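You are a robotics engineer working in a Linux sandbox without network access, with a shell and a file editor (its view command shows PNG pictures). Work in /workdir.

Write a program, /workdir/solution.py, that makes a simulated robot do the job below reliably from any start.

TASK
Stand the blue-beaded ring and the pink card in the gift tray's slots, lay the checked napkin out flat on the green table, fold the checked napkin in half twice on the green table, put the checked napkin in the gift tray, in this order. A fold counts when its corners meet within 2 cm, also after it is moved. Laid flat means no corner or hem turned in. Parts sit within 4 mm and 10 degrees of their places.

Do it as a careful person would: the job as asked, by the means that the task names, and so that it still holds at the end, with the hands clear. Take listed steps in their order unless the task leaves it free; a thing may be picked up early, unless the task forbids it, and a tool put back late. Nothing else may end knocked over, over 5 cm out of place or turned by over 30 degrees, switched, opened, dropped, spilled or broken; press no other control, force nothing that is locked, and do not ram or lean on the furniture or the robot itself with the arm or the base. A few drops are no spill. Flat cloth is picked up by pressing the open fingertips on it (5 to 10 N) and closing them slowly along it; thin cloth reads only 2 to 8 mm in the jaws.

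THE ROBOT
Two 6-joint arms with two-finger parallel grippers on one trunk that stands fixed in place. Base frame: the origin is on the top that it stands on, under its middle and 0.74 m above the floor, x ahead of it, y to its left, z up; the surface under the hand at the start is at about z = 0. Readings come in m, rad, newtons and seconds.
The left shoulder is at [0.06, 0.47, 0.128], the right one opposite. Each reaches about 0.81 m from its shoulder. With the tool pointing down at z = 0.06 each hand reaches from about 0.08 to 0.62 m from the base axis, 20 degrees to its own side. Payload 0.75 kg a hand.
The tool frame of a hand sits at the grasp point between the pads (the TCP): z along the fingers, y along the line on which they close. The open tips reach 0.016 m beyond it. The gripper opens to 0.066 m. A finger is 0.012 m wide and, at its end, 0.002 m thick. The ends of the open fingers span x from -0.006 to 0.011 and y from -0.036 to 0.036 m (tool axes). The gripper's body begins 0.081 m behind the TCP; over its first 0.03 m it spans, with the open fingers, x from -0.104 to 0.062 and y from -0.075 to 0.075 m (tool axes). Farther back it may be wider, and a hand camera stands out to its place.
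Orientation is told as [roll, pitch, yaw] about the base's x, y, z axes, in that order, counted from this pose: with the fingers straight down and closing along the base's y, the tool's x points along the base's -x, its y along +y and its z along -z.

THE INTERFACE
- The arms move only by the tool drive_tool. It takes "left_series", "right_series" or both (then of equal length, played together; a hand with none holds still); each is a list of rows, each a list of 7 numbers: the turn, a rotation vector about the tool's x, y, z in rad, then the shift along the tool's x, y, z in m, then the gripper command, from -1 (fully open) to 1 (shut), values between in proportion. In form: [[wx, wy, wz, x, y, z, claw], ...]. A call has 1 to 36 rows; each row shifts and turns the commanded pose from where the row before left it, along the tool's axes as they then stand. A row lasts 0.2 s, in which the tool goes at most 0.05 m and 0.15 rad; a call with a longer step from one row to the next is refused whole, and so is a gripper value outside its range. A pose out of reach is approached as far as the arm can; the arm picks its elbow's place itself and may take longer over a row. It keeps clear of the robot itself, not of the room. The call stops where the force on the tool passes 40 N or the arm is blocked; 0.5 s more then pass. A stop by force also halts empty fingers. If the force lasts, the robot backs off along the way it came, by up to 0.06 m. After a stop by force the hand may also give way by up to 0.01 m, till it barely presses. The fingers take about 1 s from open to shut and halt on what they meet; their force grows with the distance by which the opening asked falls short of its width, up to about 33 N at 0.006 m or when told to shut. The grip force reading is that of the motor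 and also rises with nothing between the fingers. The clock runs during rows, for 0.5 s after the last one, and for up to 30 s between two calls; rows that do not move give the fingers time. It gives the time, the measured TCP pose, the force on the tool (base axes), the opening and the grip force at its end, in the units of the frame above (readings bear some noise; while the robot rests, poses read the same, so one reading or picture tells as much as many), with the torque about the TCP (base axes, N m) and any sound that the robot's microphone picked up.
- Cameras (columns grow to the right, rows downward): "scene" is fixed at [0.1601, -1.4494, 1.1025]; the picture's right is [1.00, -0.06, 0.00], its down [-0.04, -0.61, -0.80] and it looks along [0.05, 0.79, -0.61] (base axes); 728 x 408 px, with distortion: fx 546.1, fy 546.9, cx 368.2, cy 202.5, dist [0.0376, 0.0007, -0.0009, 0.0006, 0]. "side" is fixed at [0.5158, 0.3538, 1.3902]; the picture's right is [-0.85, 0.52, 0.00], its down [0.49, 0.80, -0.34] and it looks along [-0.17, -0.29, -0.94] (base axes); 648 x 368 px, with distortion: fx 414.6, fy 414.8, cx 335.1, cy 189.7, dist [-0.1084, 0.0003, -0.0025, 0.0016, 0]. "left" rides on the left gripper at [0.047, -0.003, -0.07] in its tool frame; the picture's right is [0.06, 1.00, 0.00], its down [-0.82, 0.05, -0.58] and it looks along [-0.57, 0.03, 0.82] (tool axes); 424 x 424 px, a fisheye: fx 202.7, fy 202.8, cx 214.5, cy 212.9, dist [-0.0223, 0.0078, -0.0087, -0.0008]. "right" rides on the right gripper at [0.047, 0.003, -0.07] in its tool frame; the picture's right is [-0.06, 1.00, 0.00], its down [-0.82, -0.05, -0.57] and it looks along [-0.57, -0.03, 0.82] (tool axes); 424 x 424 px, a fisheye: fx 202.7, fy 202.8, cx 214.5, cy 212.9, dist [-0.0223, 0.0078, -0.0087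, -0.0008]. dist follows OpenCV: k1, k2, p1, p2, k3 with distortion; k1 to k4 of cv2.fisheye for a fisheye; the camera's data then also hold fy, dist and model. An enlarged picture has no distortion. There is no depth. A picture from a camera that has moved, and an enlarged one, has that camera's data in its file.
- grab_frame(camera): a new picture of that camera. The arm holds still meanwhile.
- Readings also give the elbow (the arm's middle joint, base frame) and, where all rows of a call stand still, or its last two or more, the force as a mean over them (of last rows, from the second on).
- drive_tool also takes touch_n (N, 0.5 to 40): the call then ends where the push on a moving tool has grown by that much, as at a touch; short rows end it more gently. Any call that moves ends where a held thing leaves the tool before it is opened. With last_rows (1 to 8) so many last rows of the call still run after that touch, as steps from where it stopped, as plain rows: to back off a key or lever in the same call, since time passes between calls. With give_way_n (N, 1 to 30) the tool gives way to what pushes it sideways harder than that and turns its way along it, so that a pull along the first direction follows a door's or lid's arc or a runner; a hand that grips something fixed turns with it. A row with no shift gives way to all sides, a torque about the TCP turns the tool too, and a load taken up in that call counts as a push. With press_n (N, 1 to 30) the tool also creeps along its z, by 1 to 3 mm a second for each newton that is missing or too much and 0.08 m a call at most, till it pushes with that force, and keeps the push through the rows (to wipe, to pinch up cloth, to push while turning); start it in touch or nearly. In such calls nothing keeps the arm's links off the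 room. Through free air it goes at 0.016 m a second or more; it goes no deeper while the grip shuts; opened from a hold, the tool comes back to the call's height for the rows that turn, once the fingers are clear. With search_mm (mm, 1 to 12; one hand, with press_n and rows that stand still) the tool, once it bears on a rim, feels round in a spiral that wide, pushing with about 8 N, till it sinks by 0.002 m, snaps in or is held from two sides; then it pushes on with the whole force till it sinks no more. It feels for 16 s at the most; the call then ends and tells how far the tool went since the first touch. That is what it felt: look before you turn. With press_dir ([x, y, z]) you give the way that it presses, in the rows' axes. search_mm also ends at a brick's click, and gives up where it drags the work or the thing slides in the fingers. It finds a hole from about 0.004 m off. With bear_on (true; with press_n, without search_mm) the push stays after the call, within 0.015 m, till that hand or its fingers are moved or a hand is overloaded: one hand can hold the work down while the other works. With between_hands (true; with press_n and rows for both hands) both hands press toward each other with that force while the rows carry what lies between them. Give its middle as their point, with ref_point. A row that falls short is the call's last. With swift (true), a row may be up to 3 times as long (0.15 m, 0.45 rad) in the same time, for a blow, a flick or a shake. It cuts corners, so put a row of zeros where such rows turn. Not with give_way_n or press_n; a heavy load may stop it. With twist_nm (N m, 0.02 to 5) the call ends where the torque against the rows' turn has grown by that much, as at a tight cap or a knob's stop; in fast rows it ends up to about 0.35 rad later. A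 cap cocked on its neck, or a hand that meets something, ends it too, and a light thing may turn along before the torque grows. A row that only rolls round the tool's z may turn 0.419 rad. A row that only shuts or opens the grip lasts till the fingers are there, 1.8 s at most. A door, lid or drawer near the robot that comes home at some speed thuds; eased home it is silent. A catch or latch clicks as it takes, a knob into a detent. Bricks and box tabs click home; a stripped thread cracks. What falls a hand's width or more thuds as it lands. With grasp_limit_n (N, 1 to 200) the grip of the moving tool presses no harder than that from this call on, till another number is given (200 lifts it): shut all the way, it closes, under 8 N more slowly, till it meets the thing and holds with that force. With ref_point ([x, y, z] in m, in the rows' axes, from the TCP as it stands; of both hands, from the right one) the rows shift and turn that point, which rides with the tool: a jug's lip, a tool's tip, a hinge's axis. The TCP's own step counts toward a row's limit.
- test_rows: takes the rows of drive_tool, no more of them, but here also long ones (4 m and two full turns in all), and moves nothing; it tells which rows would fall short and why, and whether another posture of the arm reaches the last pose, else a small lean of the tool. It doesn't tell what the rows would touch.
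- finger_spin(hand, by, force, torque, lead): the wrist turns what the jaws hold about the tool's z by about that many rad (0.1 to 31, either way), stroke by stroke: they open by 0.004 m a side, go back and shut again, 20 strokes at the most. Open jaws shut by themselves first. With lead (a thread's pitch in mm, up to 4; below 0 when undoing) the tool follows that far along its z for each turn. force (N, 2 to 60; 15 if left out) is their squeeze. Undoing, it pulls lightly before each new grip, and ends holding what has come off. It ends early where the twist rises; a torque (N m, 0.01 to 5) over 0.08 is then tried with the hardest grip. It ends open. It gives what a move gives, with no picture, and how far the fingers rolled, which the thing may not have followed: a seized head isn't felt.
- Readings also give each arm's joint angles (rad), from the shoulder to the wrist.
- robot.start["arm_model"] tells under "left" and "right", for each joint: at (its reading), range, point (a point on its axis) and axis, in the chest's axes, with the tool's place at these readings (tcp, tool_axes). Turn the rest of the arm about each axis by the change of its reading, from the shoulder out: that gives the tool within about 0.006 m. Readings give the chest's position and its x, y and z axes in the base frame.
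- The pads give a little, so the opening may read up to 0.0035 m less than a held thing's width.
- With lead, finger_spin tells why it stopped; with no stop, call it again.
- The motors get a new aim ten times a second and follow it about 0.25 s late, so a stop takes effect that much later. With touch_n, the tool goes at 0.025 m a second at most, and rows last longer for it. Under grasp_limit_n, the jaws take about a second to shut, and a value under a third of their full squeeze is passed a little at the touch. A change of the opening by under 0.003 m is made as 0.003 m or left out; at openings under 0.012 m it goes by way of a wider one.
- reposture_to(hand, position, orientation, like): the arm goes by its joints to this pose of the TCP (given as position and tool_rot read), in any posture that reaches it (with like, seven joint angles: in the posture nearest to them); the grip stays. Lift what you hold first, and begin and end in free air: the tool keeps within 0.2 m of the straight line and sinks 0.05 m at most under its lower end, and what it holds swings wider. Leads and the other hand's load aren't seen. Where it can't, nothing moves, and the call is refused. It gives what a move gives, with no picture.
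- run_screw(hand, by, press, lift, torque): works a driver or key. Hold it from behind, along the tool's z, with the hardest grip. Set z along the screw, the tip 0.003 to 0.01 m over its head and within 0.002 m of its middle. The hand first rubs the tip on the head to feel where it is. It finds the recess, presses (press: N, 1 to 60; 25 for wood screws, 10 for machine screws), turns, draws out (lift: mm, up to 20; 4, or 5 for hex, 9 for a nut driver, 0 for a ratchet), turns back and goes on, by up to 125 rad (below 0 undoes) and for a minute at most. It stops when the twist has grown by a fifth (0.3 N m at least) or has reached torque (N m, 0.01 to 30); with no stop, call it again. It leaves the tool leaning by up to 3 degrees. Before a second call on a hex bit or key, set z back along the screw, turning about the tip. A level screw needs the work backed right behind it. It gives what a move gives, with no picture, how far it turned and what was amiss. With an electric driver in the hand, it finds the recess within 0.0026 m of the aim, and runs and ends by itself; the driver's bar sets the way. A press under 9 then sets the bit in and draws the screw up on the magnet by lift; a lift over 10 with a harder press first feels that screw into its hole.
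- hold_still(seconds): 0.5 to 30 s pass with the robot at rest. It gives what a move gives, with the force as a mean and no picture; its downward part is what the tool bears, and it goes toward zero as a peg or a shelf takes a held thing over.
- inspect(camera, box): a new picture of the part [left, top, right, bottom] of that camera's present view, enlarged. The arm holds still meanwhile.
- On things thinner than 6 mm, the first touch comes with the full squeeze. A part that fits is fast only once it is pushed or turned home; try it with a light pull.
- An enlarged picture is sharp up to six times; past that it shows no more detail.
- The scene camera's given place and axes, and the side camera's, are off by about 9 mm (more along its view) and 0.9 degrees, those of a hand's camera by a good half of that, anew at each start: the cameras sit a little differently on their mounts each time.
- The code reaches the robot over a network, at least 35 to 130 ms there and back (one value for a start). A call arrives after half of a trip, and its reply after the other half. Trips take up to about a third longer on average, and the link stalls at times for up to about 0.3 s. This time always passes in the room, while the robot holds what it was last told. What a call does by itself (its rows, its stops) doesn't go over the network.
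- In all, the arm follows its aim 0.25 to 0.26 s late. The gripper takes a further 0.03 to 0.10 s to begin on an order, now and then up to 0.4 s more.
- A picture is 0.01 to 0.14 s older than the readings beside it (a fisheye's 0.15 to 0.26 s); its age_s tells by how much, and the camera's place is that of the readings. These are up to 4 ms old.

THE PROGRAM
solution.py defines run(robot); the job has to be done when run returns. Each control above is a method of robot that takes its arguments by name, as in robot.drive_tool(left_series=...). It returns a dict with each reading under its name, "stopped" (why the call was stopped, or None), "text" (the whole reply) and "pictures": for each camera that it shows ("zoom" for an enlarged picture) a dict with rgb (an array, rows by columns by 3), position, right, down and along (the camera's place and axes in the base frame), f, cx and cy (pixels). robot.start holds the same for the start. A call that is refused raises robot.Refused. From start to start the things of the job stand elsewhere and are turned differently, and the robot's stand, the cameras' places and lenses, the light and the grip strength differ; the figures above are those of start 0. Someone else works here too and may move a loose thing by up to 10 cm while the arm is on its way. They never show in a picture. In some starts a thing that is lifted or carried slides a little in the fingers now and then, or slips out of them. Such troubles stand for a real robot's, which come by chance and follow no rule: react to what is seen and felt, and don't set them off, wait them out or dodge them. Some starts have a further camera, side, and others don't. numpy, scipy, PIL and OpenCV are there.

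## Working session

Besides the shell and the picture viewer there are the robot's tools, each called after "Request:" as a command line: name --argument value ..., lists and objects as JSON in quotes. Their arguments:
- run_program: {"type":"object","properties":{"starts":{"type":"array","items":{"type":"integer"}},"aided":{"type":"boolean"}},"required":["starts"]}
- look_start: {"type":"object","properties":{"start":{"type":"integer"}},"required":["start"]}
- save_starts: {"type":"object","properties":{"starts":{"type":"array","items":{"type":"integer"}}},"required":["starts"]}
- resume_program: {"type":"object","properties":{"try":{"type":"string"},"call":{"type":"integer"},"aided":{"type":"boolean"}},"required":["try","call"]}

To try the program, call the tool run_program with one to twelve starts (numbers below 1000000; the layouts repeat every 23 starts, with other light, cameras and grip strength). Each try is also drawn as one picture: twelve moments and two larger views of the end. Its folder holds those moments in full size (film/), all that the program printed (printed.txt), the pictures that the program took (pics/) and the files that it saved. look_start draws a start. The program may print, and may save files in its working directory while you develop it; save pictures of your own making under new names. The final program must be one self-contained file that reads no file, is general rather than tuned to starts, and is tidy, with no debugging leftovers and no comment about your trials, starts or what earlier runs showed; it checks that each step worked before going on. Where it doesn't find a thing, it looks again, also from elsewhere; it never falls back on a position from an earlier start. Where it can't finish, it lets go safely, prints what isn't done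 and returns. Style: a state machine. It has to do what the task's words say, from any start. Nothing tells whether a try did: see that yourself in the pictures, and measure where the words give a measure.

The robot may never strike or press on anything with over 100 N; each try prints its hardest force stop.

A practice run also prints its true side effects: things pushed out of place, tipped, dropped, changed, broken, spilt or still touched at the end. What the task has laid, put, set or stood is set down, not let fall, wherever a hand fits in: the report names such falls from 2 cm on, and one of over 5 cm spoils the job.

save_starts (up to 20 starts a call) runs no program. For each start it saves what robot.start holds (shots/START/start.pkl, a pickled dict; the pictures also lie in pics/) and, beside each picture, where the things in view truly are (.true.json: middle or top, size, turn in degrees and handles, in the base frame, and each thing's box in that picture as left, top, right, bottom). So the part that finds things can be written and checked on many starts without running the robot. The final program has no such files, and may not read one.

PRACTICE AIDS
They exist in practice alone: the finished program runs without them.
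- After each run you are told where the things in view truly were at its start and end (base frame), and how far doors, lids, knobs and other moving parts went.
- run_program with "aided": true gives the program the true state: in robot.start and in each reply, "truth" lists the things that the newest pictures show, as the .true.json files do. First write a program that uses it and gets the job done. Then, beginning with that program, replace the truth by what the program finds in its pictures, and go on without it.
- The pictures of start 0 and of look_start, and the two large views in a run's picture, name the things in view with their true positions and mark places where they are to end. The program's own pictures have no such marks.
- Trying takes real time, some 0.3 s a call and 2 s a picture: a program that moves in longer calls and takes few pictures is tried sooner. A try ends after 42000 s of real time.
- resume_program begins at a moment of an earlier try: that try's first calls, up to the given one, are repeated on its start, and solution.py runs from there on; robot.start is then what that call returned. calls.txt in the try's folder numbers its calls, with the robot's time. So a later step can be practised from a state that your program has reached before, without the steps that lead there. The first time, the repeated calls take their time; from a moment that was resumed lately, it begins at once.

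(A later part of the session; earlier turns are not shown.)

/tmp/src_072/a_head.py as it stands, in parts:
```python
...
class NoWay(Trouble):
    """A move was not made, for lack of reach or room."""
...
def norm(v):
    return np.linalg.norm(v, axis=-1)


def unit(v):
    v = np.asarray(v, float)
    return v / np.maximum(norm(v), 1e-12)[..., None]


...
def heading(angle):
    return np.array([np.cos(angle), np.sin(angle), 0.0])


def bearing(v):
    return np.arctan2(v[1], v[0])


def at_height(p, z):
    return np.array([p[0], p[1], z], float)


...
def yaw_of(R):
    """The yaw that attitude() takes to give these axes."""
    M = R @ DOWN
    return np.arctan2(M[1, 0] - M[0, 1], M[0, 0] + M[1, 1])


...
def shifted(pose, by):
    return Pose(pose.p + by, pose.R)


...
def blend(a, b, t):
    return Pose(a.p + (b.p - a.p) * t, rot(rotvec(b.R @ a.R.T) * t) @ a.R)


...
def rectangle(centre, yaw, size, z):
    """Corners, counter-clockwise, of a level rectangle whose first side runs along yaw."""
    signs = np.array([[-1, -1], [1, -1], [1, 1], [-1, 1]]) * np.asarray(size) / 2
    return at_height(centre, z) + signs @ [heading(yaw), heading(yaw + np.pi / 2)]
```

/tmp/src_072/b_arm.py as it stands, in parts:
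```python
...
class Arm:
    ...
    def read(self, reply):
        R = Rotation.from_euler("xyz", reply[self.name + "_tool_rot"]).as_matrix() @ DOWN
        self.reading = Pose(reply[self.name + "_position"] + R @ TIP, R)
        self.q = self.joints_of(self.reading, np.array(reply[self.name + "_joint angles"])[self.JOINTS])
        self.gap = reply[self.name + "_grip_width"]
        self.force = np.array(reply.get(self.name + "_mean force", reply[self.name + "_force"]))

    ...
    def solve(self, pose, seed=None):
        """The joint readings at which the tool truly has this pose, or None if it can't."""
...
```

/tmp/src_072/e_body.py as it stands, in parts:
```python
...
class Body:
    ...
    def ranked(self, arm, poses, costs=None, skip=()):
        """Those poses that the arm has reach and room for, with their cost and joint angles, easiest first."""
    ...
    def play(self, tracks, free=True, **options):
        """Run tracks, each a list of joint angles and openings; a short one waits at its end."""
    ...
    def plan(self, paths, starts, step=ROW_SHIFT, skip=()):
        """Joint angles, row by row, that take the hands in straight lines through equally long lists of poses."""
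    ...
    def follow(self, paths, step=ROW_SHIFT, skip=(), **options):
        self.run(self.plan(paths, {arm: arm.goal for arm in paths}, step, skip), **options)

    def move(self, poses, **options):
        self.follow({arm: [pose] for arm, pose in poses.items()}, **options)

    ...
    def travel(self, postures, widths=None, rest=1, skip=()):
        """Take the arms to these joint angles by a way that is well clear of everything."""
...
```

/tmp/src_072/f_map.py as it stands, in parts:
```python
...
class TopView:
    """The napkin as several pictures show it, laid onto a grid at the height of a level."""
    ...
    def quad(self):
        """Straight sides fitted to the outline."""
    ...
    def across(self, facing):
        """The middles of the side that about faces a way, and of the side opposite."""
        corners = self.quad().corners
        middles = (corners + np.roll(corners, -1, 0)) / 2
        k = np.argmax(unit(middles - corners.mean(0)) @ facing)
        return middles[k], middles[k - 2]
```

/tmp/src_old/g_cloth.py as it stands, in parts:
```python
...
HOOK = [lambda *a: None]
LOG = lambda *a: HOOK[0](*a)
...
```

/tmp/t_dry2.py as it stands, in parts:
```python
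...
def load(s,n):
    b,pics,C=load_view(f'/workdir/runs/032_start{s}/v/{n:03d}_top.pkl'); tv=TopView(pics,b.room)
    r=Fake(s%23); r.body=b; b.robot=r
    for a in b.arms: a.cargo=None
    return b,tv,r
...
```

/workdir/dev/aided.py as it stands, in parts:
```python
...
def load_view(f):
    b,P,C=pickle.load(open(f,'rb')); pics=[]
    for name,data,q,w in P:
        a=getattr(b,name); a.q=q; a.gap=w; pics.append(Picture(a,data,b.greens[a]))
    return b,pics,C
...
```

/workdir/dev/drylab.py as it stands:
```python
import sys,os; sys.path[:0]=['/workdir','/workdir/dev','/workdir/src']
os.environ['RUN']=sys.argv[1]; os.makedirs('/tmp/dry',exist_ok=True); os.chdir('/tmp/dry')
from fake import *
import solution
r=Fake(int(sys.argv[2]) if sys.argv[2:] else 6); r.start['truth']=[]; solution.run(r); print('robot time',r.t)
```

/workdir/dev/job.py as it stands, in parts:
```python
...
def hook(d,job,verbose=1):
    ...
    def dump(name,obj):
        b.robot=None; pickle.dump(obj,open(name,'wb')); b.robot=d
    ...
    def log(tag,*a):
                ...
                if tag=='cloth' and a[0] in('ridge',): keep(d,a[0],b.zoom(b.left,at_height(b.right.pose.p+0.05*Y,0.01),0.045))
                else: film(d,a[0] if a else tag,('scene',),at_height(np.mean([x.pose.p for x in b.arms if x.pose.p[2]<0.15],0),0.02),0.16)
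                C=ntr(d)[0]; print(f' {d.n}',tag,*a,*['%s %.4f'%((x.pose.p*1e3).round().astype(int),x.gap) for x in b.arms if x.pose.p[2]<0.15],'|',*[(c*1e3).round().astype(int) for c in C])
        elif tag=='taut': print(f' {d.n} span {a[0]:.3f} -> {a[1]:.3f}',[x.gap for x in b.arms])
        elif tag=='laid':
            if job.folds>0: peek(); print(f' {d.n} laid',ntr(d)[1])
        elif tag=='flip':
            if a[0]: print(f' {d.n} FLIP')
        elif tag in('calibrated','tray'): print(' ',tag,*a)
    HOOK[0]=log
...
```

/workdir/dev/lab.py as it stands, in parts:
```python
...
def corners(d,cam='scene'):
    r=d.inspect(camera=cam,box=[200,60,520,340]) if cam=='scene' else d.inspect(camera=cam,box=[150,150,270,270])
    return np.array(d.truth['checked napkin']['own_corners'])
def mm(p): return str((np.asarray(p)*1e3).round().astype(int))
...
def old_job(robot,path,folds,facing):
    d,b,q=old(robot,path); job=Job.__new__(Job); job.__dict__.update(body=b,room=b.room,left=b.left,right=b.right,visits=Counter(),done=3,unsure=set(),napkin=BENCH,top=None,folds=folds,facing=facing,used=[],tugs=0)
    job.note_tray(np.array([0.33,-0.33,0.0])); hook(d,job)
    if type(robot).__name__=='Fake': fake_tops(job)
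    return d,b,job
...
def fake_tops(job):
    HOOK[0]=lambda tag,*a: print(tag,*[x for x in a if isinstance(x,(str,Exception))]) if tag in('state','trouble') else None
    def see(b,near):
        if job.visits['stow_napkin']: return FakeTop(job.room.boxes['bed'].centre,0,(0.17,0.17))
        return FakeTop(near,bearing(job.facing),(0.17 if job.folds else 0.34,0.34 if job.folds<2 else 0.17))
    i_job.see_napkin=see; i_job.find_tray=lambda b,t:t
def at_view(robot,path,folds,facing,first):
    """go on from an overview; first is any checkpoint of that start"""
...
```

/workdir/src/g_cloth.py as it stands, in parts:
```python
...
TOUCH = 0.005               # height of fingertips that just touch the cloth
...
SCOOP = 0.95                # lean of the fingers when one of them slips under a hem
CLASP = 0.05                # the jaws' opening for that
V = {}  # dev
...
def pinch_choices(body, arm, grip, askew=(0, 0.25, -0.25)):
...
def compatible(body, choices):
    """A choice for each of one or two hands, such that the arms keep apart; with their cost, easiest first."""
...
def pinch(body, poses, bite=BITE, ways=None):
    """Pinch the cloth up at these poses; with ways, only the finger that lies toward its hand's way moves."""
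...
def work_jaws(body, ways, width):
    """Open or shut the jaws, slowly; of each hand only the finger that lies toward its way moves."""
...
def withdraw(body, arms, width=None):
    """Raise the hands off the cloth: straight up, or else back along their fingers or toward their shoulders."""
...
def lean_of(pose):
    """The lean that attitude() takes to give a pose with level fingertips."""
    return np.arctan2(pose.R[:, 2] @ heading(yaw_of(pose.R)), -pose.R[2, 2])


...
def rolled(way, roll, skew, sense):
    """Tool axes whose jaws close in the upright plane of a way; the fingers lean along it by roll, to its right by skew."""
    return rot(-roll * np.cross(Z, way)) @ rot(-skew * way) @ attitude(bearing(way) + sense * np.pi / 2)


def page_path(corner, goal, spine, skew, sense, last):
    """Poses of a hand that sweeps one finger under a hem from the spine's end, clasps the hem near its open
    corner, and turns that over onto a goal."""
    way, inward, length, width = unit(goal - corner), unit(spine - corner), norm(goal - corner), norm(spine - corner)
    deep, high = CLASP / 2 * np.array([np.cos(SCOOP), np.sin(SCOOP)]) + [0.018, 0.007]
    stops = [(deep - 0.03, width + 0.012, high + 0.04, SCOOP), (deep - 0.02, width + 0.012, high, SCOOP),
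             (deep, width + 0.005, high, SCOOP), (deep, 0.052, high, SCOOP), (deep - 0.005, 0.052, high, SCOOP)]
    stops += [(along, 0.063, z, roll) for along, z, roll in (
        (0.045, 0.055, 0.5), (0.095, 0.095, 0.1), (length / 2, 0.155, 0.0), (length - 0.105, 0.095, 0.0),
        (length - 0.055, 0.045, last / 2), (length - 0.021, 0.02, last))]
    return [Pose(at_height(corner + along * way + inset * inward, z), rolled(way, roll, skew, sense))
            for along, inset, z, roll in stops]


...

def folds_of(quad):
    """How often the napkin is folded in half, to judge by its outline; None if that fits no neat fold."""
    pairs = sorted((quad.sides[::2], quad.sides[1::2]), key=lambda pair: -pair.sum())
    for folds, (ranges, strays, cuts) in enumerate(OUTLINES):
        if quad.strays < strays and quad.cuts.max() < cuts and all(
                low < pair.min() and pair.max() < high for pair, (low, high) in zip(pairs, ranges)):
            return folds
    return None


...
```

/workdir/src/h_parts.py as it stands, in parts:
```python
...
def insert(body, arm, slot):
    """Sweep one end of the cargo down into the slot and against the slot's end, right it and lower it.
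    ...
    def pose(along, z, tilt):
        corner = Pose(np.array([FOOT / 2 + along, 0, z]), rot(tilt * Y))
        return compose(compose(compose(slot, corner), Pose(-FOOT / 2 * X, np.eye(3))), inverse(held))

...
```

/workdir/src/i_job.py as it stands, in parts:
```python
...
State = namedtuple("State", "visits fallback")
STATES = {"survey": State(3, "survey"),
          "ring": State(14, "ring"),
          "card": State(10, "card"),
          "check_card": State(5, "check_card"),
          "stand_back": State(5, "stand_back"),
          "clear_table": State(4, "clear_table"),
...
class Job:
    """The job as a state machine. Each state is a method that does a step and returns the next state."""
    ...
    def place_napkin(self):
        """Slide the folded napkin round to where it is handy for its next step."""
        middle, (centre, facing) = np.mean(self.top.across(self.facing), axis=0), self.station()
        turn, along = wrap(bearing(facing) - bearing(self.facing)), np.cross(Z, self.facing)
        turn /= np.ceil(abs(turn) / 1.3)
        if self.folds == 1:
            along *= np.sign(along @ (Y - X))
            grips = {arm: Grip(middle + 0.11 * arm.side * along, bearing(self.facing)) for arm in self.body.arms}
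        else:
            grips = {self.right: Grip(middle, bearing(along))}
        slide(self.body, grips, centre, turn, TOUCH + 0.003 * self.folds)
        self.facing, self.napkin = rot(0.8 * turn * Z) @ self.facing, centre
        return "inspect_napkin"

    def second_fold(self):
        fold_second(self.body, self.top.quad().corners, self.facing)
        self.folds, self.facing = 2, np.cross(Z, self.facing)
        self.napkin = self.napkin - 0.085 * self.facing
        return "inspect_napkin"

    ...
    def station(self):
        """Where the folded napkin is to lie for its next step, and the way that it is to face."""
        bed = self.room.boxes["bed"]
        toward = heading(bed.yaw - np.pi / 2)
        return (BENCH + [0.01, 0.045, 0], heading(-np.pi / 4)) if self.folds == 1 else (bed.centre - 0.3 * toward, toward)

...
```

```bash
cd /workdir && python -c "
import pickle
R=pickle.load(open('/tmp/stations.pkl','rb'))
for r in sorted(R)[:70]: print('%.2f'%r[0],*r[1:])
"; sed -n 1,60p src/f_things.py; cat dev/aided.py; cat dev/fake.py
```

```text
2.01 ('left', -1, 0, 0.37, 0.06) -1 -1 [0.2, -0.2, 0.024] [-0.4, 0.6, -0.4, 0.075]
2.03 ('right', 1, 0, 0.37, -0.06) 1 1 [0.2, -0.2, 0.024] [-0.4, 0.6, -0.4, 0.075]
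2.04 ('left', -1, 0, 0.37, 0.1) -1 -1 [0.0, -0.4, 0.019] [-0.4, 0.6, -0.6, 0.092]
2.23 ('left', -1, -15, 0.31, 0.1) -1 1 [0.2, -0.2, 0.018] [-0.4, 0.6, -0.4, 0.044]
2.26 ('left', 1, -165, 0.28, 0.06) 1 1 [0.4, -0.4, 0.034] [-0.4, 0.6, 0.0, 0.05]
2.30 ('left', -1, -15, 0.34, 0.1) -1 1 [0.2, -0.2, 0.018] [-0.4, 0.6, -0.4, 0.044]
2.34 ('right', 1, 0, 0.37, -0.02) 1 1 [0.4, -0.2, 0.031] [-0.2, 0.6, -0.4, 0.067]
2.38 ('left', -1, 0, 0.37, 0.02) -1 -1 [0.4, 0.0, 0.026] [-0.4, 0.6, -0.2, 0.06]
2.39 ('left', 1, -165, 0.28, 0.1) 1 1 [0.4, -0.6, 0.036] [-0.4, 0.6, 0.0, 0.05]
2.44 ('left', -1, 0, 0.34, 0.1) -1 1 [0.6, -0.2, 0.036] [-0.4, 0.4, -0.6, 0.043]
2.48 ('left', -1, 0, 0.31, 0.1) -1 -1 [0.6, -0.4, 0.039] [-0.4, 0.4, -0.4, 0.05]
2.48 ('left', -1, -15, 0.31, 0.06) -1 1 [0.4, -0.2, 0.029] [-0.4, 0.6, -0.4, 0.044]
2.49 ('right', 1, 15, 0.31, -0.06) 1 -1 [0.4, -0.2, 0.029] [-0.4, 0.6, -0.4, 0.044]
2.50 ('left', -1, -15, 0.37, 0.1) -1 1 [0.2, -0.4, 0.025] [-0.2, 0.6, -0.6, 0.056]
2.55 ('left', -1, -30, 0.31, 0.1) -1 1 [0.2, -0.2, 0.018] [-0.2, 0.6, -0.4, 0.03]
2.56 ('left', -1, -30, 0.34, 0.1) -1 -1 [0.0, -0.4, 0.019] [0.0, 0.6, -0.4, 0.063]
2.57 ('left', -1, -15, 0.34, 0.06) -1 1 [0.4, -0.2, 0.029] [-0.2, 0.6, -0.6, 0.056]
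2.59 ('left', -1, -30, 0.28, 0.1) -1 1 [0.2, -0.2, 0.018] [-0.4, 0.6, -0.4, 0.044]
2.60 ('right', 1, 15, 0.34, -0.06) 1 -1 [0.4, -0.2, 0.029] [-0.2, 0.6, -0.6, 0.056]
2.64 ('right', 1, 0, 0.37, 0.02) 1 1 [0.6, 0.0, 0.031] [-0.2, 0.6, -0.2, 0.052]
2.69 ('left', 1, -165, 0.31, 0.06) 1 1 [0.6, -0.6, 0.041] [-0.4, 0.6, 0.0, 0.05]
2.70 ('left', -1, -15, 0.37, 0.06) -1 1 [0.2, -0.4, 0.025] [0.0, 0.6, -0.6, 0.05]
2.72 ('left', -1, 0, 0.37, -0.02) -1 -1 [0.6, 0.0, 0.031] [-0.2, 0.6, 0.0, 0.041]
2.73 ('left', -1, -30, 0.37, 0.1) -1 -1 [0.0, -0.4, 0.019] [0.2, 0.4, -0.4, 0.036]
2.76 ('left', -1, -30, 0.31, 0.06) -1 -1 [0.2, -0.2, 0.024] [0.0, 0.6, -0.4, 0.063]
2.77 ('right', -1, 150, 0.31, 0.06) -1 -1 [0.4, -0.2, 0.031] [-0.2, 0.2, -0.6, 0.031]
2.78 ('left', -1, -15, 0.28, 0.1) -1 1 [0.6, 0.0, 0.015] [-0.4, 0.6, -0.4, 0.044]
2.79 ('right', -1, 135, 0.28, 0.1) -1 -1 [0.2, -0.2, 0.024] [0.2, 0.4, -0.4, 0.036]
2.79 ('right', 1, 15, 0.37, -0.06) 1 -1 [0.0, -0.4, 0.01] [0.0, 0.6, -0.6, 0.05]
2.82 ('left', -1, -30, 0.34, 0.06) -1 -1 [0.2, -0.2, 0.024] [0.2, 0.6, -0.4, 0.063]
2.83 ('right', -1, 135, 0.31, 0.1) -1 -1 [0.2, -0.2, 0.024] [0.0, 0.4, -0.4, 0.036]
2.84 ('left', -1, -30, 0.37, 0.06) -1 -1 [0.0, -0.4, 0.019] [0.2, 0.4, -0.4, 0.036]
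2.86 ('right', -1, 150, 0.28, 0.06) -1 -1 [0.4, 0.0, 0.026] [0.0, 0.4, -0.4, 0.036]
2.90 ('right', 1, 15, 0.37, -0.02) 1 -1 [0.2, -0.4, 0.025] [0.0, 0.6, -0.6, 0.05]
2.90 ('right', -1, 150, 0.28, 0.1) -1 -1 [0.4, 0.0, 0.026] [0.0, 0.4, -0.4, 0.036]
2.90 ('right', -1, 150, 0.31, 0.1) -1 -1 [0.6, 0.0, 0.031] [-0.2, 0.4, -0.4, 0.041]
2.91 ('left', -1, -30, 0.34, 0.02) -1 -1 [0.2, -0.2, 0.024] [0.2, 0.6, -0.2, 0.047]
2.95 ('right', -1, 150, 0.34, 0.1) -1 -1 [0.6, -0.2, 0.037] [-0.2, 0.6, 0.0, 0.041]
2.96 ('right', 1, 30, 0.34, -0.02) 1 1 [0.0, -0.4, 0.019] [0.2, 0.6, -0.4, 0.063]
2.96 ('left', -1, -15, 0.37, 0.02) -1 1 [0.2, -0.4, 0.025] [0.0, 0.6, -0.6, 0.05]
2.97 ('left', 1, -180, 0.28, 0.1) 1 1 [0.6, -0.4, 0.039] [-0.4, 0.4, -0.4, 0.05]
2.98 ('right', 1, 30, 0.31, -0.02) 1 1 [0.2, -0.2, 0.024] [0.2, 0.6, -0.4, 0.063]
3.04 ('left', -1, -30, 0.31, 0.02) -1 -1 [0.2, -0.2, 0.024] [0.2, 0.6, -0.2, 0.047]
3.06 ('right', 1, 15, 0.37, 0.02) 1 -1 [0.2, -0.2, 0.018] [0.2, 0.6, -0.6, 0.051]
3.13 ('left', -1, -15, 0.31, 0.02) -1 1 [0.6, -0.2, 0.036] [-0.2, 0.6, -0.4, 0.03]
3.22 ('left', -1, -45, 0.34, 0.1) 1 1 [0.4, -0.4, 0.037] [0.2, 0.4, -0.4, 0.028]
3.24 ('left', -1, -45, 0.37, 0.1) 1 -1 [0.4, -0.4, 0.038] [0.2, 0.0, -0.6, 0.034]
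3.27 ('left', -1, -60, 0.31, 0.06) 1 -1 [0.2, -0.4, 0.032] [0.2, 0.0, -0.6, 0.034]
3.33 ('right', 1, 30, 0.31, 0.02) 1 1 [0.4, 0.0, 0.026] [0.2, 0.4, -0.4, 0.036]
3.33 ('left', 1, -165, 0.31, 0.02) 1 1 [0.6, -0.4, 0.039] [-0.2, 0.6, 0.0, 0.041]
3.34 ('left', -1, -30, 0.28, 0.06) -1 1 [0.4, 0.0, 0.003] [-0.2, 0.6, -0.4, 0.03]
3.34 ('left', 1, -150, 0.28, -0.02) 1 1 [0.2, -0.4, 0.027] [0.2, 0.4, -0.2, 0.021]
3.37 ('left', 1, -165, 0.28, 0.02) 1 1 [0.4, -0.2, 0.031] [0.0, 0.4, -0.2, 0.021]
3.37 ('right', 1, 30, 0.28, -0.02) 1 1 [0.4, 0.2, 0.013] [0.0, 0.6, -0.4, 0.063]
3.41 ('left', -1, -15, 0.37, -0.02) -1 -1 [0.2, -0.4, 0.027] [0.2, 0.6, 0.0, 0.036]
3.43 ('left', -1, -15, 0.34, 0.02) -1 1 [0.6, -0.2, 0.036] [0.0, 0.4, -0.6, 0.021]
3.44 ('left', -1, -45, 0.31, 0.1) -1 1 [0.0, -0.4, 0.01] [0.0, 0.6, -0.4, 0.023]
3.44 ('left', -1, -30, 0.28, 0.02) -1 -1 [0.4, 0.2, 0.013] [0.0, 0.6, -0.4, 0.063]
3.46 ('right', -1, 165, 0.28, 0.02) -1 -1 [0.6, 0.0, 0.031] [0.2, 0.4, -0.4, 0.036]
3.53 ('left', 1, -165, 0.28, -0.02) 1 1 [0.6, 0.0, 0.031] [0.2, 0.4, -0.4, 0.036]
3.56 ('left', -1, -30, 0.31, -0.02) -1 -1 [0.4, 0.0, 0.026] [0.2, 0.4, -0.2, 0.021]
3.58 ('right', -1, 150, 0.31, 0.02) -1 1 [0.2, -0.75, 0.029] [-0.4, 0.0, -0.75, 0.021]
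3.64 ('right', -1, 165, 0.31, 0.02) -1 -1 [0.6, -0.2, 0.037] [0.0, 0.4, -0.4, 0.036]
3.66 ('left', -1, -45, 0.31, 0.06) -1 1 [0.0, -0.4, 0.01] [0.2, 0.4, -0.6, 0.023]
3.67 ('left', 1, -165, 0.31, -0.02) 1 1 [0.6, -0.2, 0.037] [0.0, 0.4, -0.4, 0.036]
3.74 ('right', -1, 165, 0.28, 0.06) -1 -1 [0.6, 0.0, 0.031] [0.2, 0.4, -0.4, 0.036]
3.81 ('left', -1, -60, 0.37, 0.1) 1 1 [0.0, -0.75, 0.027] [0.2, -0.2, -0.75, 0.032]
3.83 ('left', -1, -45, 0.28, 0.06) -1 1 [0.6, -0.2, 0.036] [0.0, 0.6, -0.4, 0.023]
3.93 ('left', 1, -165, 0.28, -0.06) 1 1 [0.6, 0.0, 0.031] [0.2, 0.4, -0.2, 0.021]
4.13 ('left', -1, -45, 0.28, 0.02) -1 1 [0.6, 0.0, 0.015] [0.2, 0.6, -0.4, 0.024]
from e_body import *

# ---------------------------------------------------------------------------- finding the rigid things

RING = Box(np.zeros(3), 0.0, (0.088, 0.058), 0.076)
BLOCK = Box(np.zeros(3), 0.0, (0.099, 0.037), 0.030)        # the wooden one that belongs to the ring
STAND = Box(np.zeros(3), 0.0, (0.099, 0.031), 0.026)
MEDALLION = np.array([0.0251, 0.0269, 0.0641])              # half axes and height of its white face
KNOB = np.array([0.035, 0.0, 0.0694])                        # middle of a gold ball, beside the medallion
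KNOB_RADIUS = 0.0066
CARD_SIZE = (0.078, 0.060)
CARD_FOOT, CARD_TOP = 0.008, 0.068                          # heights of its edges in the stand
STANDING = (0.01, 0.01, 0.002, 1e-4, 1e-4, 0.1)             # spread of shift and turn: of a thing on the table,
LOOSE = (0.005, 0.005, 0.005, 0.05, 0.08, 0.1)              # and of one that may be tilted
CELL = 0.002                                                # of maps that show the table from above


def in_sight(picture, points):
    """Which points lie in a picture and are hidden neither by its hand's fingers nor by its body."""
    hand, camera = picture.arm.pose_at(picture.q), picture.view_from_tool().p
    rays = unit((points - hand.p) @ hand.R - camera)
    free = picture.shows(picture.view().project(points)) & (rays[..., 2] > 0.35)
    for mirror in (np.array([1, 1, 1]), np.array([1, -1, 1])):
        front, outer, back, inner = ((np.array(p) + Y * picture.width / 2) * mirror - camera for p in (
            [0.005, 0.001, 0.001], [0.018, 0.02, -0.041], [-0.005, 0.0, 0.0], [-0.02, 0.003, -0.046]))
        sides = unit([np.cross(outer, front), np.cross(front, back), np.cross(back, inner)]) * mirror[1]
        free &= (rays @ sides.T).max(-1) > 0.025
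    return free


def sight_weight(picture, points):
    """How well a picture shows each point of a level grid."""
    view = picture.view()
    free = in_sight(picture, points) & (sample(picture.light, view.project(points)) > 0.25)
    distance = norm(points - view.p)
    return np.minimum(ndimage.distance_transform_edt(free) / 10, 1) ** 2 * (view.p[2] / distance) ** 4 / distance ** 2


def grid(centre, size, level):
    cells = np.moveaxis(np.indices((*(np.array(size) / CELL).astype(int), 1)), 0, -1)[:, :, 0]
    return at_height(np.asarray(centre[:2]) - np.asarray(size) / 2, level) + CELL * cells


def is_wood(picture):
    return (picture.red > 0.22) & (picture.red < 0.5) & (picture.blue < 0.0) & (picture.blue > -0.42)


def is_card(picture):
    return (picture.red > 0.26) & (picture.blue > 0.03) & (picture.light > 0.2)


def is_gold(picture):
    return (picture.red > 0.2) & (picture.blue < -0.5) & (picture.light > 0.2)


def is_blue(picture):
    return (picture.red < 0.1) & (picture.blue > 0.45) & (picture.light > 0.3)


def is_white(picture):
from harness import *
from e_body import *
def room_from_truth(b,d):
    for k in ('blue-beaded ring','pink card','ring block','card stand','gift tray'):
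        t=d.truth.get(k)
        if t: b.room.boxes[k]=Box(np.array(t['centre']),np.radians(t['yaw']),t['size'][:2],t['foot_top_z'][1])
def boot(robot):
    d=begin(robot); b=d.body=Body(d)
    fake=type(robot).__name__=='Fake'
    if fake: robot.body=b; sys.stdout=sys.__stdout__
    for a in b.arms: b.synchronise(a)
    pics=survey(b)
    if fake:
        t=d.truth['green table_top']['top']; table=np.array([0,0.745,t[1]+0.62,0.08,0.62-t[1]]); tray=np.r_[d.truth['gift tray']['centre'][:2],0]; m=0
    else:
        tray=guess_tray(pics); table,tray,m=calibrate(b.arms,pics,tray)
    for a in b.arms: b.greens[a]=np.median([p.green for p in pics if p.arm is a],0)
    b.room.table=table; room_from_truth(b,d)
    print(table,tray,m)
    return d,b,pics,tray
def nap(d,tag=''):
    t=d.truth['checked napkin']; print(tag,'t',d.t,'call',d.n,'real',round(time.time()-d.t0),t.get('own_corners'),t.get('lies_open'),t.get('top_z'))
    return np.array(t['own_corners']),np.array(t['centre'])
from g_cloth import *
def draw(tv,truth=None,marks=(),crop=0.27):
    im=np.clip(tv.rgb*[140,160,125],0,255).astype(np.uint8)[...,::-1]; im=cv2.resize(im,None,fx=2,fy=2)
    u=lambda p: tuple(int(round(v)) for v in tv.cells(p)*2+0.5)
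    if tv.area:
        o=tv.outline
        for p in o[::2]: cv2.circle(im,u(p),0,(0,255,255),-1)
        for c in tv.corners():
            col=(0,0,255) if c.true>0.45 else (0,0,0); cv2.line(im,u(c.p),u(c.p+0.02*c.outward),col,2)
            cv2.putText(im,str(int(np.degrees(c.angle))),u(c.p+0.025*c.outward),0,0.4,col,1)
        for k,h in enumerate(tv.hems()[:3]):
            col=[(0,128,255),(0,200,0),(200,200,0)][k]
            for g in h.grips: cv2.line(im,u(g.p-BITE/2*heading(g.across)),u(g.p+BITE/2*heading(g.across)),col,2 if k==0 else 1)
            cv2.putText(im,'%.2f'%h.merit,u((h.grips[0].p+h.grips[1].p)/2),0,0.55,(0,0,0),2); cv2.line(im,u(h.grips[0].p),u(h.grips[1].p),col,1)
        mid=u((o.min(0)+o.max(0))/2)
    else: mid=(im.shape[1]//2,im.shape[0]//2)
    for i,p in enumerate([] if truth is None else truth): cv2.circle(im,u(p),5,(255,0,255),1); cv2.putText(im,str(i),u(p),0,0.45,(255,0,255),1)
    for p in marks: cv2.drawMarker(im,u(p),(0,140,255),0,12,2)
    h=int(crop*1000); return cv2.getRectSubPix(im,(2*h,2*h),mid)[::-1,::-1].copy() if 0 else cv2.getRectSubPix(im,(2*h,2*h),mid)

def logged(d,b,tag,pics,marks=(),**k):
    tv=TopView(pics,b.room,**k); C,c=nap(d,tag) if 'own_corners' in d.truth['checked napkin'] else (None,None)
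    os.makedirs('v',exist_ok=True); cv2.imwrite(f'v/{d.n:03d}_{tag}_top.png',draw(tv,C,marks))
    b.robot=None; pickle.dump((b,[(p.arm.name,p.data,p.q,p.width) for p in pics],C),open(f'v/{d.n:03d}_{tag}.pkl','wb')); b.robot=d
    return tv
def load_view(f):
    b,P,C=pickle.load(open(f,'rb')); pics=[]
    for name,data,q,w in P:
        a=getattr(b,name); a.q=q; a.gap=w; pics.append(Picture(a,data,b.greens[a]))
    return b,pics,C
def guarded(go):
    def run(robot):
        try: go(robot)
        except Exception:
            import traceback; e=sys.exc_info(); print('FAIL',repr(e[1])[:200],'<'.join(f'{f.name}:{f.lineno}' for f in traceback.extract_tb(e[2])[:0:-1]))
    return run
def startno():
    import re; m=re.search(r'start(\d+)',os.getcwd()); return int(m.group(1)) if m else 0

def shots(d,b,tray):
    """close pictures of ring, card and slots"""
    L,R=b.arms; out=[]
    ring,card=(d.truth[k] for k in('blue-beaded ring','pink card'))
    navy=at_height(tray,0.035)+0.1225*heading(tray[2])+0.0575*heading(tray[2]+np.pi/2); pink=navy-0.115*heading(tray[2]+np.pi/2)
    for t,turn,slot,ryaw in((ring,0,navy,0),(ring,np.pi/2,navy,1.5),(card,np.pi/2,pink,0),(card,0,pink,1.5)):
        p=at_height(t['centre'],0.125); yaw=np.radians(t['yaw'])+turn
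        cl=b.ranked(L,[L.upright(p,yaw+h) for h in(0,np.pi)]); cr=b.ranked(R,[R.upright(slot+0.06*Z,ryaw)])
        if not cl: continue
        b.travel({L:cl[0].q,R:cr[0].q})
        for a,q,r in((L,np.array(t['centre']),0.07),(R,slot,0.065)):
            z=b.zoom(a,q,r); out.append((a.name,t['name'],z.data,z.q,z.width)); keep(d,'shot',z)
    b.robot=None; pickle.dump((b,out,d.truth,tray),open('shots.pkl','wb')); b.robot=d

def fitpic(p,frame=None,size=300):
    im=p.data['rgb'].copy(); e,m=refine.last
    for u,k in zip(e.pixels,m): cv2.circle(im,tuple(np.round(u).astype(int).tolist()),2,(0,255,0) if abs(k)<0.0007 else (255,0,0),-1)
    return im
def told(f,g=None):
    if g is not None: f=compose(inverse(g),f)
    return '%s %s'%((f.p*1e3).round(1),np.degrees(rotvec(f.R)).round(1))
"""a kinematic stand-in for the robot: checks that plans run"""
import sys,pickle,json,glob
sys.path[:0]=['/workdir/src','/workdir/dev']
from e_body import *
class Fake:
    class Refused(Exception): pass
    def __init__(s,k):
        s.start=pickle.load(open(f'/workdir/shots/{k}/start.pkl','rb')); s.t=0
        T={}
        for f in glob.glob(f'/workdir/shots/{k}/**/*.true.json',recursive=True):
            j=json.load(open(f)); j=j if isinstance(j,list) else j.get('things',j)
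            for t in j: T[t['name']+('_top' if 'top' in t else '')]=t
        s.start['truth']=list(T.values())
        s.arms={n:Arm(s.start,n) for n in('left','right')}; s.q={n:a.q for n,a in s.arms.items()}; s.cmd={n:a.reading for n,a in s.arms.items()}; s.w={n:OPEN for n in s.arms}
        s.body=None
    def reply(s,**k):
        r=dict(stopped=None,text='',t=s.t,pictures={},**k)
        for n,a in s.arms.items():
            q=s.q[n]
            if s.body: q=getattr(s.body,n).goal
            p,R=a.chain(q)[0]
            r[n+'_position']=list(p-R@TIP); r[n+'_tool_rot']=list(Rotation.from_matrix(R@DOWN).as_euler('xyz')); r[n+'_joint angles']=list(np.insert(q,2,0)); r[n+'_grip_width']=max(s.w[n],0.003); r[n+'_force']=[0,0,0]
        return r
    def drive_tool(s,**k):
        for n,a in s.arms.items():
            for r in k.get(n+'_series',[]):
                r=np.array(r); assert norm(r[:3])<=0.15 and norm(r[3:6])<=0.05 and abs(r[6])<=1,r
                s.w[n]=(1-r[6])/2*OPEN
        s.t+=0.6+0.2*max(len(v) for n,v in k.items() if n.endswith('series'))
        return s.reply()
    def reposture_to(s,**k): return s.reply()
    def hold_still(s,seconds): s.t+=seconds; return s.reply()
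    def grab_frame(s,camera):
        r=s.reply(); r['pictures'][camera]=s.start['pictures'][camera]; return r
    def inspect(s,camera,box):
        r=s.reply(); r['pictures']['zoom']=s.start['pictures'][camera]; return r
```

```bash
cd /workdir && sed -i 's/used=\[\],tugs=0/used=[],ears=0/' dev/lab.py && python - <<'E'
import re
p='src/i_job.py'; s=open(p).read()
s=s.replace("""            along *= np.sign(along @ (Y - X))
""","""            along *= np.sign(along @ (Y + X))
""")
s=s.replace("(BENCH + [0.01, 0.045, 0], heading(-np.pi / 4))","(BENCH + [0.02, -0.05, 0], heading(-1.45))")
open(p,'w').write(s)
E
grep -n "station\|along \*=" src/i_job.py
cat > solution.py <<'E'
import sys; sys.path.insert(0,'/workdir/dev')
from lab import *
@guarded
def run(robot):
    d,b,job=at_view(robot,'/workdir/runs/077_start61/v/285_top.pkl',1,X,'/workdir/runs/077_start61/c285.pkl')
    print({k:(mm(v.centre),v.size,v.top) for k,v in b.room.boxes.items()})
    near,far=job.top.across(job.facing); job.facing=unit(near-far)
    i_job.STATES['second_fold']=State(0,None); Job.finish=lambda s:None
    job.run('place_napkin')
    b.robot=None; pickle.dump((d.n,d.start,d.truth,job,'second_fold'),open(f'c{d.n:03d}.pkl','wb')); b.robot=d
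    print('at',d.n)
E
python dev/drylab.py 78 2>&1 | tail -20
```

```text
164:        self.facing, (centre, facing) = unit(near - far), self.station()
206:        middle, (centre, facing) = np.mean(self.top.across(self.facing), axis=0), self.station()
210:            along *= np.sign(along @ (Y + X))
275:    def station(self):
trouble the hands can't slide the napkin there
state inspect_napkin
state place_napkin
place_napkin: the hands can't slide the napkin there
trouble the hands can't slide the napkin there
state inspect_napkin
state place_napkin
place_napkin: the hands can't slide the napkin there
trouble the hands can't slide the napkin there
state inspect_napkin
state place_napkin
place_napkin: the hands can't slide the napkin there
trouble the hands can't slide the napkin there
state inspect_napkin
state place_napkin
place_napkin: the hands can't slide the napkin there
trouble the hands can't slide the napkin there
state inspect_napkin
at 295
robot time 16.400000000000002
```

```bash
cd /workdir && python dev/drylab.py 78 2>&1 | head -12; cat > /tmp/t1.py <<'E'
import sys; sys.path[:0]=['/workdir','/workdir/dev','/workdir/src']
from job import *
b,pics,C=load_view('/workdir/runs/077_start61/v/285_top.pkl')
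top=TopView(pics,b.room); print(top.quad().corners, C)
mid=top.middle
for a in b.arms: a.width=DEEP_BITE
for a in b.arms:
  for name,p,ac in (('start',mid+0.11*a.side*Y,0),('mid',np.array([0.345,-0.025,0])+0.11*a.side*heading(np.pi/2-0.72),-0.72),('end',np.array([0.36,-0.05,0])+0.11*a.side*heading(np.pi/2-1.45),-1.45)):
    ch=pinch_choices(b,a,Grip(p,ac)); print(a.name,name,p.round(2),[(round(c.cost,1),round(yaw_of(c.pose.R),1),round(lean_of(c.pose),2)) for c in ch[:6]])
    ch=pinch_choices(b,a,Grip(p,ac+np.pi/2)); print(a.name,name,'along',[(round(c.cost,1),round(yaw_of(c.pose.R),1),round(lean_of(c.pose),2)) for c in ch[:6]])
E
python /tmp/t1.py
```

```text
{'mast': ('[-20   0   0]', (0.09, 0.045), 1.0), "mast's foot": ('[0 0 0]', (0.1, 0.1), 0.1), 'bed': ('[ 305 -330    0]', (0.24, 0.24), 0.005), 'slots': ('[ 452 -330    0]', (0.055, 0.25), 0.031), 'near rim': ('[ 183 -330    0]', (0.005, 0.25), 0.031), 'left rim': ('[ 330 -208    0]', (0.3, 0.005), 0.031), 'right rim': ('[ 330 -452    0]', (0.3, 0.005), 0.031), 'block': ('[124 294   0]', (0.099, 0.037), np.float64(0.03)), 'ring': ('[ 455 -272    0]', (0.088, 0.058), np.float64(0.08907027221785895)), 'card': ('[ 455 -391    0]', (0.078, 0.01), 0.073), 'stand': ('[265 445   0]', (0.099, 0.031), np.float64(0.027481910402702748))}
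state place_napkin
state inspect_napkin
state place_napkin
place_napkin: the hands can't slide the napkin there
trouble the hands can't slide the napkin there
state inspect_napkin
state place_napkin
place_napkin: the hands can't slide the napkin there
trouble the hands can't slide the napkin there
state inspect_napkin
state place_napkin
[[ 0.212   0.1781  0.002 ]
 [ 0.2182 -0.175   0.002 ]
 [ 0.3924 -0.1735  0.002 ]
 [ 0.386   0.1767  0.002 ]] [[ 0.386  0.17   0.005]
 [ 0.388 -0.172  0.001]
 [ 0.381 -0.175  0.001]
 [ 0.383  0.17   0.003]]
left start [0.3  0.11 0.  ] [(np.float64(0.1), np.float64(-1.6), np.float64(0.0)), (np.float64(0.1), np.float64(-1.6), np.float64(-0.15)), (np.float64(0.1), np.float64(-1.6), np.float64(-0.3)), (np.float64(0.1), np.float64(-1.6), np.float64(0.15)), (np.float64(0.2), np.float64(-1.6), np.float64(-0.45)), (np.float64(0.2), np.float64(-1.6), np.float64(0.3))]
left start along [(np.float64(0.1), np.float64(0.0), np.float64(-0.15)), (np.float64(0.1), np.float64(0.0), np.float64(0.0)), (np.float64(0.1), np.float64(0.0), np.float64(-0.3)), (np.float64(0.1), np.float64(0.0), np.float64(0.15)), (np.float64(0.2), np.float64(0.0), np.float64(-0.45)), (np.float64(0.2), np.float64(0.0), np.float64(0.3))]
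left mid [0.42 0.06 0.  ] [(np.float64(0.2), np.float64(-2.3), np.float64(0.0)), (np.float64(0.2), np.float64(-2.3), np.float64(0.15)), (np.float64(0.3), np.float64(-2.3), np.float64(-0.15)), (np.float64(0.3), np.float64(0.9), np.float64(-0.15)), (np.float64(0.3), np.float64(0.9), np.float64(-0.3)), (np.float64(0.3), np.float64(0.9), np.float64(0.0))]
left mid along [(np.float64(0.1), np.float64(-0.7), np.float64(0.15)), (np.float64(0.1), np.float64(-0.7), np.float64(0.3)), (np.float64(0.2), np.float64(-0.7), np.float64(0.0)), (np.float64(0.3), np.float64(-0.7), np.float64(0.45)), (np.float64(0.4), np.float64(-0.7), np.float64(-0.15)), (np.float64(0.5), np.float64(-1.0), np.float64(0.15))]
left end [ 0.47 -0.04  0.  ] [(np.float64(0.9), np.float64(-0.1), np.float64(0.6)), (np.float64(1.1), np.float64(3.0), np.float64(-0.6)), (np.float64(1.1), np.float64(-0.1), np.float64(0.45)), (np.float64(1.1), np.float64(-0.1), np.float64(0.75)), (np.float64(1.1), np.float64(3.0), np.float64(-0.45)), (np.float64(1.1), np.float64(0.1), np.float64(0.75))]
left end along [(np.float64(0.4), np.float64(-1.4), np.float64(0.45)), (np.float64(0.4), np.float64(-1.4), np.float64(0.6)), (np.float64(0.6), np.float64(1.7), np.float64(-0.45)), (np.float64(0.6), np.float64(1.7), np.float64(-0.6)), (np.float64(0.7), np.float64(-1.4), np.float64(0.75)), (np.float64(0.7), np.float64(-1.2), np.float64(0.45))]
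right start [ 0.3  -0.11  0.  ] [(np.float64(0.1), np.float64(1.6), np.float64(-0.15)), (np.float64(0.1), np.float64(1.6), np.float64(0.0)), (np.float64(0.1), np.float64(1.6), np.float64(-0.3)), (np.float64(0.1), np.float64(1.6), np.float64(0.15)), (np.float64(0.2), np.float64(1.6), np.float64(-0.45)), (np.float64(0.3), np.float64(1.6), np.float64(0.3))]
right start along [(np.float64(0.2), np.float64(0.0), np.float64(-0.15)), (np.float64(0.2), np.float64(0.0), np.float64(0.0)), (np.float64(0.2), np.float64(0.0), np.float64(-0.3)), (np.float64(0.2), np.float64(0.0), np.float64(0.15)), (np.float64(0.2), np.float64(0.0), np.float64(-0.45)), (np.float64(0.2), np.float64(0.0), np.float64(0.3))]
right mid [ 0.27 -0.11  0.  ] [(np.float64(0.1), np.float64(0.9), np.float64(-0.15)), (np.float64(0.1), np.float64(0.9), np.float64(0.0)), (np.float64(0.1), np.float64(0.9), np.float64(-0.3)), (np.float64(0.1), np.float64(0.9), np.float64(0.15)), (np.float64(0.2), np.float64(0.9), np.float64(-0.45)), (np.float64(0.2), np.float64(0.9), np.float64(0.3))]
right mid along [(np.float64(0.1), np.float64(2.4), np.float64(-0.15)), (np.float64(0.2), np.float64(2.4), np.float64(-0.3)), (np.float64(0.2), np.float64(2.4), np.float64(0.0)), (np.float64(0.2), np.float64(2.4), np.float64(0.15)), (np.float64(0.2), np.float64(2.4), np.float64(-0.45)), (np.float64(0.2), np.float64(-0.7), np.float64(-0.15))]
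right end [ 0.25 -0.06  0.  ] [(np.float64(0.1), np.float64(0.1), np.float64(-0.15)), (np.float64(0.1), np.float64(0.1), np.float64(0.0)), (np.float64(0.1), np.float64(0.1), np.float64(-0.3)), (np.float64(0.2), np.float64(0.1), np.float64(0.15)), (np.float64(0.2), np.float64(0.1), np.float64(-0.45)), (np.float64(0.2), np.float64(0.1), np.float64(0.3))]
right end along [(np.float64(0.1), np.float64(1.7), np.float64(0.0)), (np.float64(0.1), np.float64(1.7), np.float64(-0.15)), (np.float64(0.1), np.float64(1.7), np.float64(0.15)), (np.float64(0.1), np.float64(1.7), np.float64(-0.3)), (np.float64(0.2), np.float64(1.7), np.float64(0.3)), (np.float64(0.2), np.float64(1.7), np.float64(-0.45))]
```

```bash
cd /workdir && python - <<'E'
p='src/i_job.py'; s=open(p).read()
s=s.replace("Grip(middle + 0.11 * arm.side * along, bearing(self.facing))","Grip(middle + 0.11 * arm.side * along, bearing(along))")
s=s.replace("turn /= np.ceil(abs(turn) / 1.3)","turn /= np.ceil(abs(turn) / 1.65)")
open(p,'w').write(s)
E
python dev/drylab.py 78 2>&1 | tail -n +2 | head -12
```

```text
state place_napkin
state inspect_napkin
state place_napkin
state inspect_napkin
at 297
robot time 21.6
```

```bash
cd /workdir && python - <<'E'
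p='src/g_cloth.py'; s=open(p).read()
i=s.index('def page_path('); j=s.index('def folds_of(')
new='''def page_poses(corner, goal, inward, sense, stops):
    """Poses of a hand that turns a corner over onto a goal.

    A stop tells how far it is along the way, inward and up, its roll, and its skew toward the other hand."""
    way = unit(goal - corner)
    side = np.sign(inward @ np.cross(way, Z))
    return [Pose(at_height(corner + along * way + inset * inward, z), rolled(way, roll, side * skew, sense))
            for along, inset, z, roll, skew in stops]


def spine_stops(length, first, last):
    """For the hand that pinches the spine's corner: the pinch, the lift, and the turn."""
    pin, edge = V.get('pin', 0.038), 0.013
    return [(pin, edge, TOUCH, 0, first), (pin + V.get('fw', 0.03), edge + V.get('inw', 0.025), V.get('up', 0.07), 0, first),
            (pin + 0.04, edge + 0.005, 0.07, 0, first), (0.115, edge, 0.095, 0, (3 * first + last) / 4),
            (length / 2, edge, 0.12, 0, (first + last) / 2), (length - 0.11, edge, 0.085, 0, (first + 3 * last) / 4),
            (length - pin - 0.03, edge, 0.04, 0, last), (length - pin - 0.003, edge, 0.011, 0, last)]


def clasp_stops(length, first, last, roll):
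    """For the hand that clasps the open corner: down, under the hem, along it, and the turn."""
    deep, high = CLASP / 2 * np.array([np.cos(SCOOP), np.sin(SCOOP)]) + [V.get('deep', 0.025), 0.007]
    entry, edge = V.get('entry', 0.085), V.get('edge', 0.03)
    return [(deep - 0.04, entry, high + 0.04, SCOOP, first), (deep - 0.03, entry, high, SCOOP, first),
            (deep + V.get('more', 0.03), entry, high, SCOOP, first), (deep, edge, high, SCOOP, first),
            (0.065, edge, 0.07, 0.6, first), (0.11, edge, 0.105, 0.25, (3 * first + last) / 4),
            (length / 2, edge, 0.135, 0.0, (first + last) / 2), (length - 0.1, edge, 0.095, roll / 2, (first + 3 * last) / 4),
            (length - 0.05, edge, 0.048, roll, last), (length - 0.021, edge, 0.012 - 0.02 * roll, roll, last)]


def plan_page(body, corners, facing):
    """Poses of the left hand at the spine's corner and of the right hand at the open one."""
    left, right, way = body.left, body.right, np.cross(Z, facing)
    corner, goal, spine, end = (corners[np.argmax(corners @ (a * facing + b * way))] for a in (1, -1) for b in (-1, 1))
    out, skews = unit(spine - corner), (0.2, 0.4, 0.6, 0.0)
    left.width, right.width = 0.0, CLASP
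    options = []
    for senses in itertools.product((1, -1), repeat=2):
        def poses(a, b, c, d, roll):
            return {left: page_poses(spine, end, -out, senses[0], spine_stops(norm(end - spine), a, b)),
                    right: page_poses(corner, goal, out, senses[1], clasp_stops(norm(goal - corner), c, d, roll))}

        entries = {left: [poses(k, 0, 0, 0, 0)[left][1] for k in skews], right: [poses(0, 0, k, 0, 0)[right][2] for k in skews]}
        rolls = list(itertools.product(V.get('rolls', (-0.3, -0.15, 0.0)), skews))
        ends = {left: [poses(0, k, 0, 0, 0)[left][-1] for k in skews], right: [poses(0, 0, 0, k, roll)[right][-1] for roll, k in rolls]}
        firsts = compatible(body, {arm: body.ranked(arm, entries[arm]) for arm in body.arms})[:3]
        lasts = compatible(body, {left: body.ranked(left, ends[left]),
                                  right: body.ranked(right, ends[right], [2 * roll for roll, _ in rolls])})[:3]
        index = lambda poses, choice: next(i for i, pose in enumerate(poses) if pose is choice.pose)
        for (u, first), (v, last) in itertools.product(firsts, lasts):
            roll, d = rolls[index(ends[right], last[right])]
            ks = (skews[index(entries[left], first[left])], skews[index(ends[left], last[left])], skews[index(entries[right], first[right])], d, roll)
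            options.append((u + v, senses, ks, poses(*ks), first))
    for cost, senses, ks, paths, first in sorted(options, key=lambda option: option[0])[:12]:
        try:
            starts = {arm: first[arm].q for arm in body.arms}
            body.plan({left: [paths[left][0], shifted(paths[left][0], -0.027 * way)]}, {left: starts[left]}, skip=["arms"])
            body.plan({right: paths[right][1::-1]}, {right: starts[right]}, skip=["arms"])
            body.plan({left: paths[left][1:], right: paths[right][3:]}, starts)
            LOG('page', cost, senses, ks)
            return paths
        except NoWay:
            continue
    raise NoWay("the napkin can't be folded where it lies")


def fold_second(body, corners, facing):
    """Turn one end of the halved napkin, whose open edge faces a way, over onto the other one."""
    left, right, way = body.left, body.right, np.cross(Z, facing)
    paths = plan_page(body, corners, facing)
    spine, hem = paths[left], paths[right]
    pinch(body, {left: spine[0]}, 0.054, {left: -way})
    LOG('cloth', 'pinched')
    body.move({left: spine[1]}, step=0.012, free=False)
    body.travel({right: right.solve(hem[0])}, widths={right: CLASP})
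    body.move({right: hem[1]}, step=0.012, rest=1)
    LOG('cloth', 'arched')
    body.move({right: hem[2]}, step=0.01, free=False)
    LOG('cloth', 'entered')
    body.move({right: hem[3]}, step=0.01, rest=1, free=False)
    LOG('cloth', 'swept')
    shut = shifted(hem[3], -0.005 * way)
    body.play({right: [(right.solve(blend(hem[3], shut, t), right.goal), (1 - t) * CLASP) for t in np.linspace(0, 1, 7)[1:]] + [
        (right.solve(shut, right.goal), 0.0)] * 2}, free=False)
    LOG('cloth', 'clasped')
    body.follow({left: spine[2:5], right: hem[4:7]}, step=0.015, free=False)
    LOG('cloth', 'apex')
    body.follow({left: spine[5:], right: hem[7:]}, step=0.015, rest=1, free=False)
    LOG('cloth', 'turned')
    work_jaws(body, {arm: arm.aim.R[:, 1] * np.sign(arm.aim.R[:, 1] @ way) for arm in body.arms}, 0.03)
    LOG('cloth', 'opened')
    body.move({arm: shifted(arm.aim, V.get('stroke', 0.02) * way) for arm in body.arms}, step=0.008, free=False)
    LOG('cloth', 'stroked')
    withdraw(body, body.arms)


'''
s=s[:i]+new+s[j:]
open(p,'w').write(s)
p='src/i_job.py'; s=open(p).read()
s=s.replace("""        self.folds, self.facing = 2, np.cross(Z, self.facing)
""","""        self.folds, self.facing = 2, np.cross(self.facing, Z)
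""")
open(p,'w').write(s)
p='dev/job.py'; s=open(p).read()
s=s.replace("elif tag in('calibrated','tray')","elif tag in('calibrated','tray','page')")
open(p,'w').write(s)
p='dev/lab.py'; s=open(p).read()
s=s.replace("if tag in('state','trouble') else None","if tag in('state','trouble') else print(tag,*a) if tag=='page' else None")
open(p,'w').write(s)
E
cat > /tmp/t2.py <<'E'
import sys,time; sys.path[:0]=['/workdir','/workdir/dev','/workdir/src']
from job import *
from multiprocessing import Pool
b,pics,C=load_view('/workdir/runs/077_start61/v/285_top.pkl')
def f(arg):
    th,cx,cy=arg; res=[]; HOOK[0]=lambda tag,*a: res.append(a)
    way=heading(np.radians(th)); t=time.time()
    try: plan_page(b,rectangle([cx,cy],np.radians(th),(0.345,0.172),0),np.cross(way,Z))
    except NoWay: return arg,None,time.time()-t
    return arg,res[0],time.time()-t
with Pool(2) as p:
    for arg,r,t in p.imap(f,[(th,cx,cy) for th in(-5,5,15,25) for cx in(0.31,0.34,0.37) for cy in(-0.075,-0.05,-0.025)]): print(arg,r and ('%.2f'%r[0],*r[1:]),'%.1f'%t)
E
python /tmp/t2.py
```

```text
(-5, 0.31, -0.075) None 0.6
(-5, 0.31, -0.05) None 0.7
(-5, 0.31, -0.025) None 0.6
(-5, 0.34, -0.075) None 0.9
(-5, 0.34, -0.05) None 0.6
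(-5, 0.34, -0.025) None 0.8
(-5, 0.37, -0.075) ('2.06', (-1, 1), (0.4, 0.6, 0.4, 0.4, -0.3)) 0.6
(-5, 0.37, -0.05) None 1.1
(-5, 0.37, -0.025) None 0.7
(5, 0.31, -0.075) None 0.6
(5, 0.31, -0.05) None 0.9
(5, 0.31, -0.025) None 0.6
(5, 0.34, -0.075) None 1.1
(5, 0.34, -0.05) None 0.9
(5, 0.34, -0.025) None 0.9
(5, 0.37, -0.075) ('1.77', (-1, 1), (0.4, 0.6, 0.4, 0.6, -0.3)) 1.0
(5, 0.37, -0.05) ('1.89', (-1, 1), (0.4, 0.6, 0.4, 0.6, -0.15)) 0.9
(5, 0.37, -0.025) ('1.99', (-1, 1), (0.4, 0.6, 0.4, 0.6, -0.15)) 1.2
(15, 0.31, -0.075) None 1.0
(15, 0.31, -0.05) None 1.1
(15, 0.31, -0.025) None 1.3
(15, 0.34, -0.075) None 1.3
(15, 0.34, -0.05) ('2.05', (-1, 1), (0.4, 0.4, 0.4, 0.6, -0.15)) 1.3
(15, 0.34, -0.025) None 1.3
(15, 0.37, -0.075) None 1.6
(15, 0.37, -0.05) None 1.2
(15, 0.37, -0.025) ('2.72', (-1, 1), (0.4, 0.6, 0.4, 0.6, 0.0)) 1.7
(25, 0.31, -0.075) None 0.9
(25, 0.31, -0.05) None 1.0
(25, 0.31, -0.025) None 1.4
(25, 0.34, -0.075) None 1.1
(25, 0.34, -0.05) None 1.6
(25, 0.34, -0.025) None 0.7
(25, 0.37, -0.075) None 0.7
(25, 0.37, -0.05) None 0.7
(25, 0.37, -0.025) None 1.0
```

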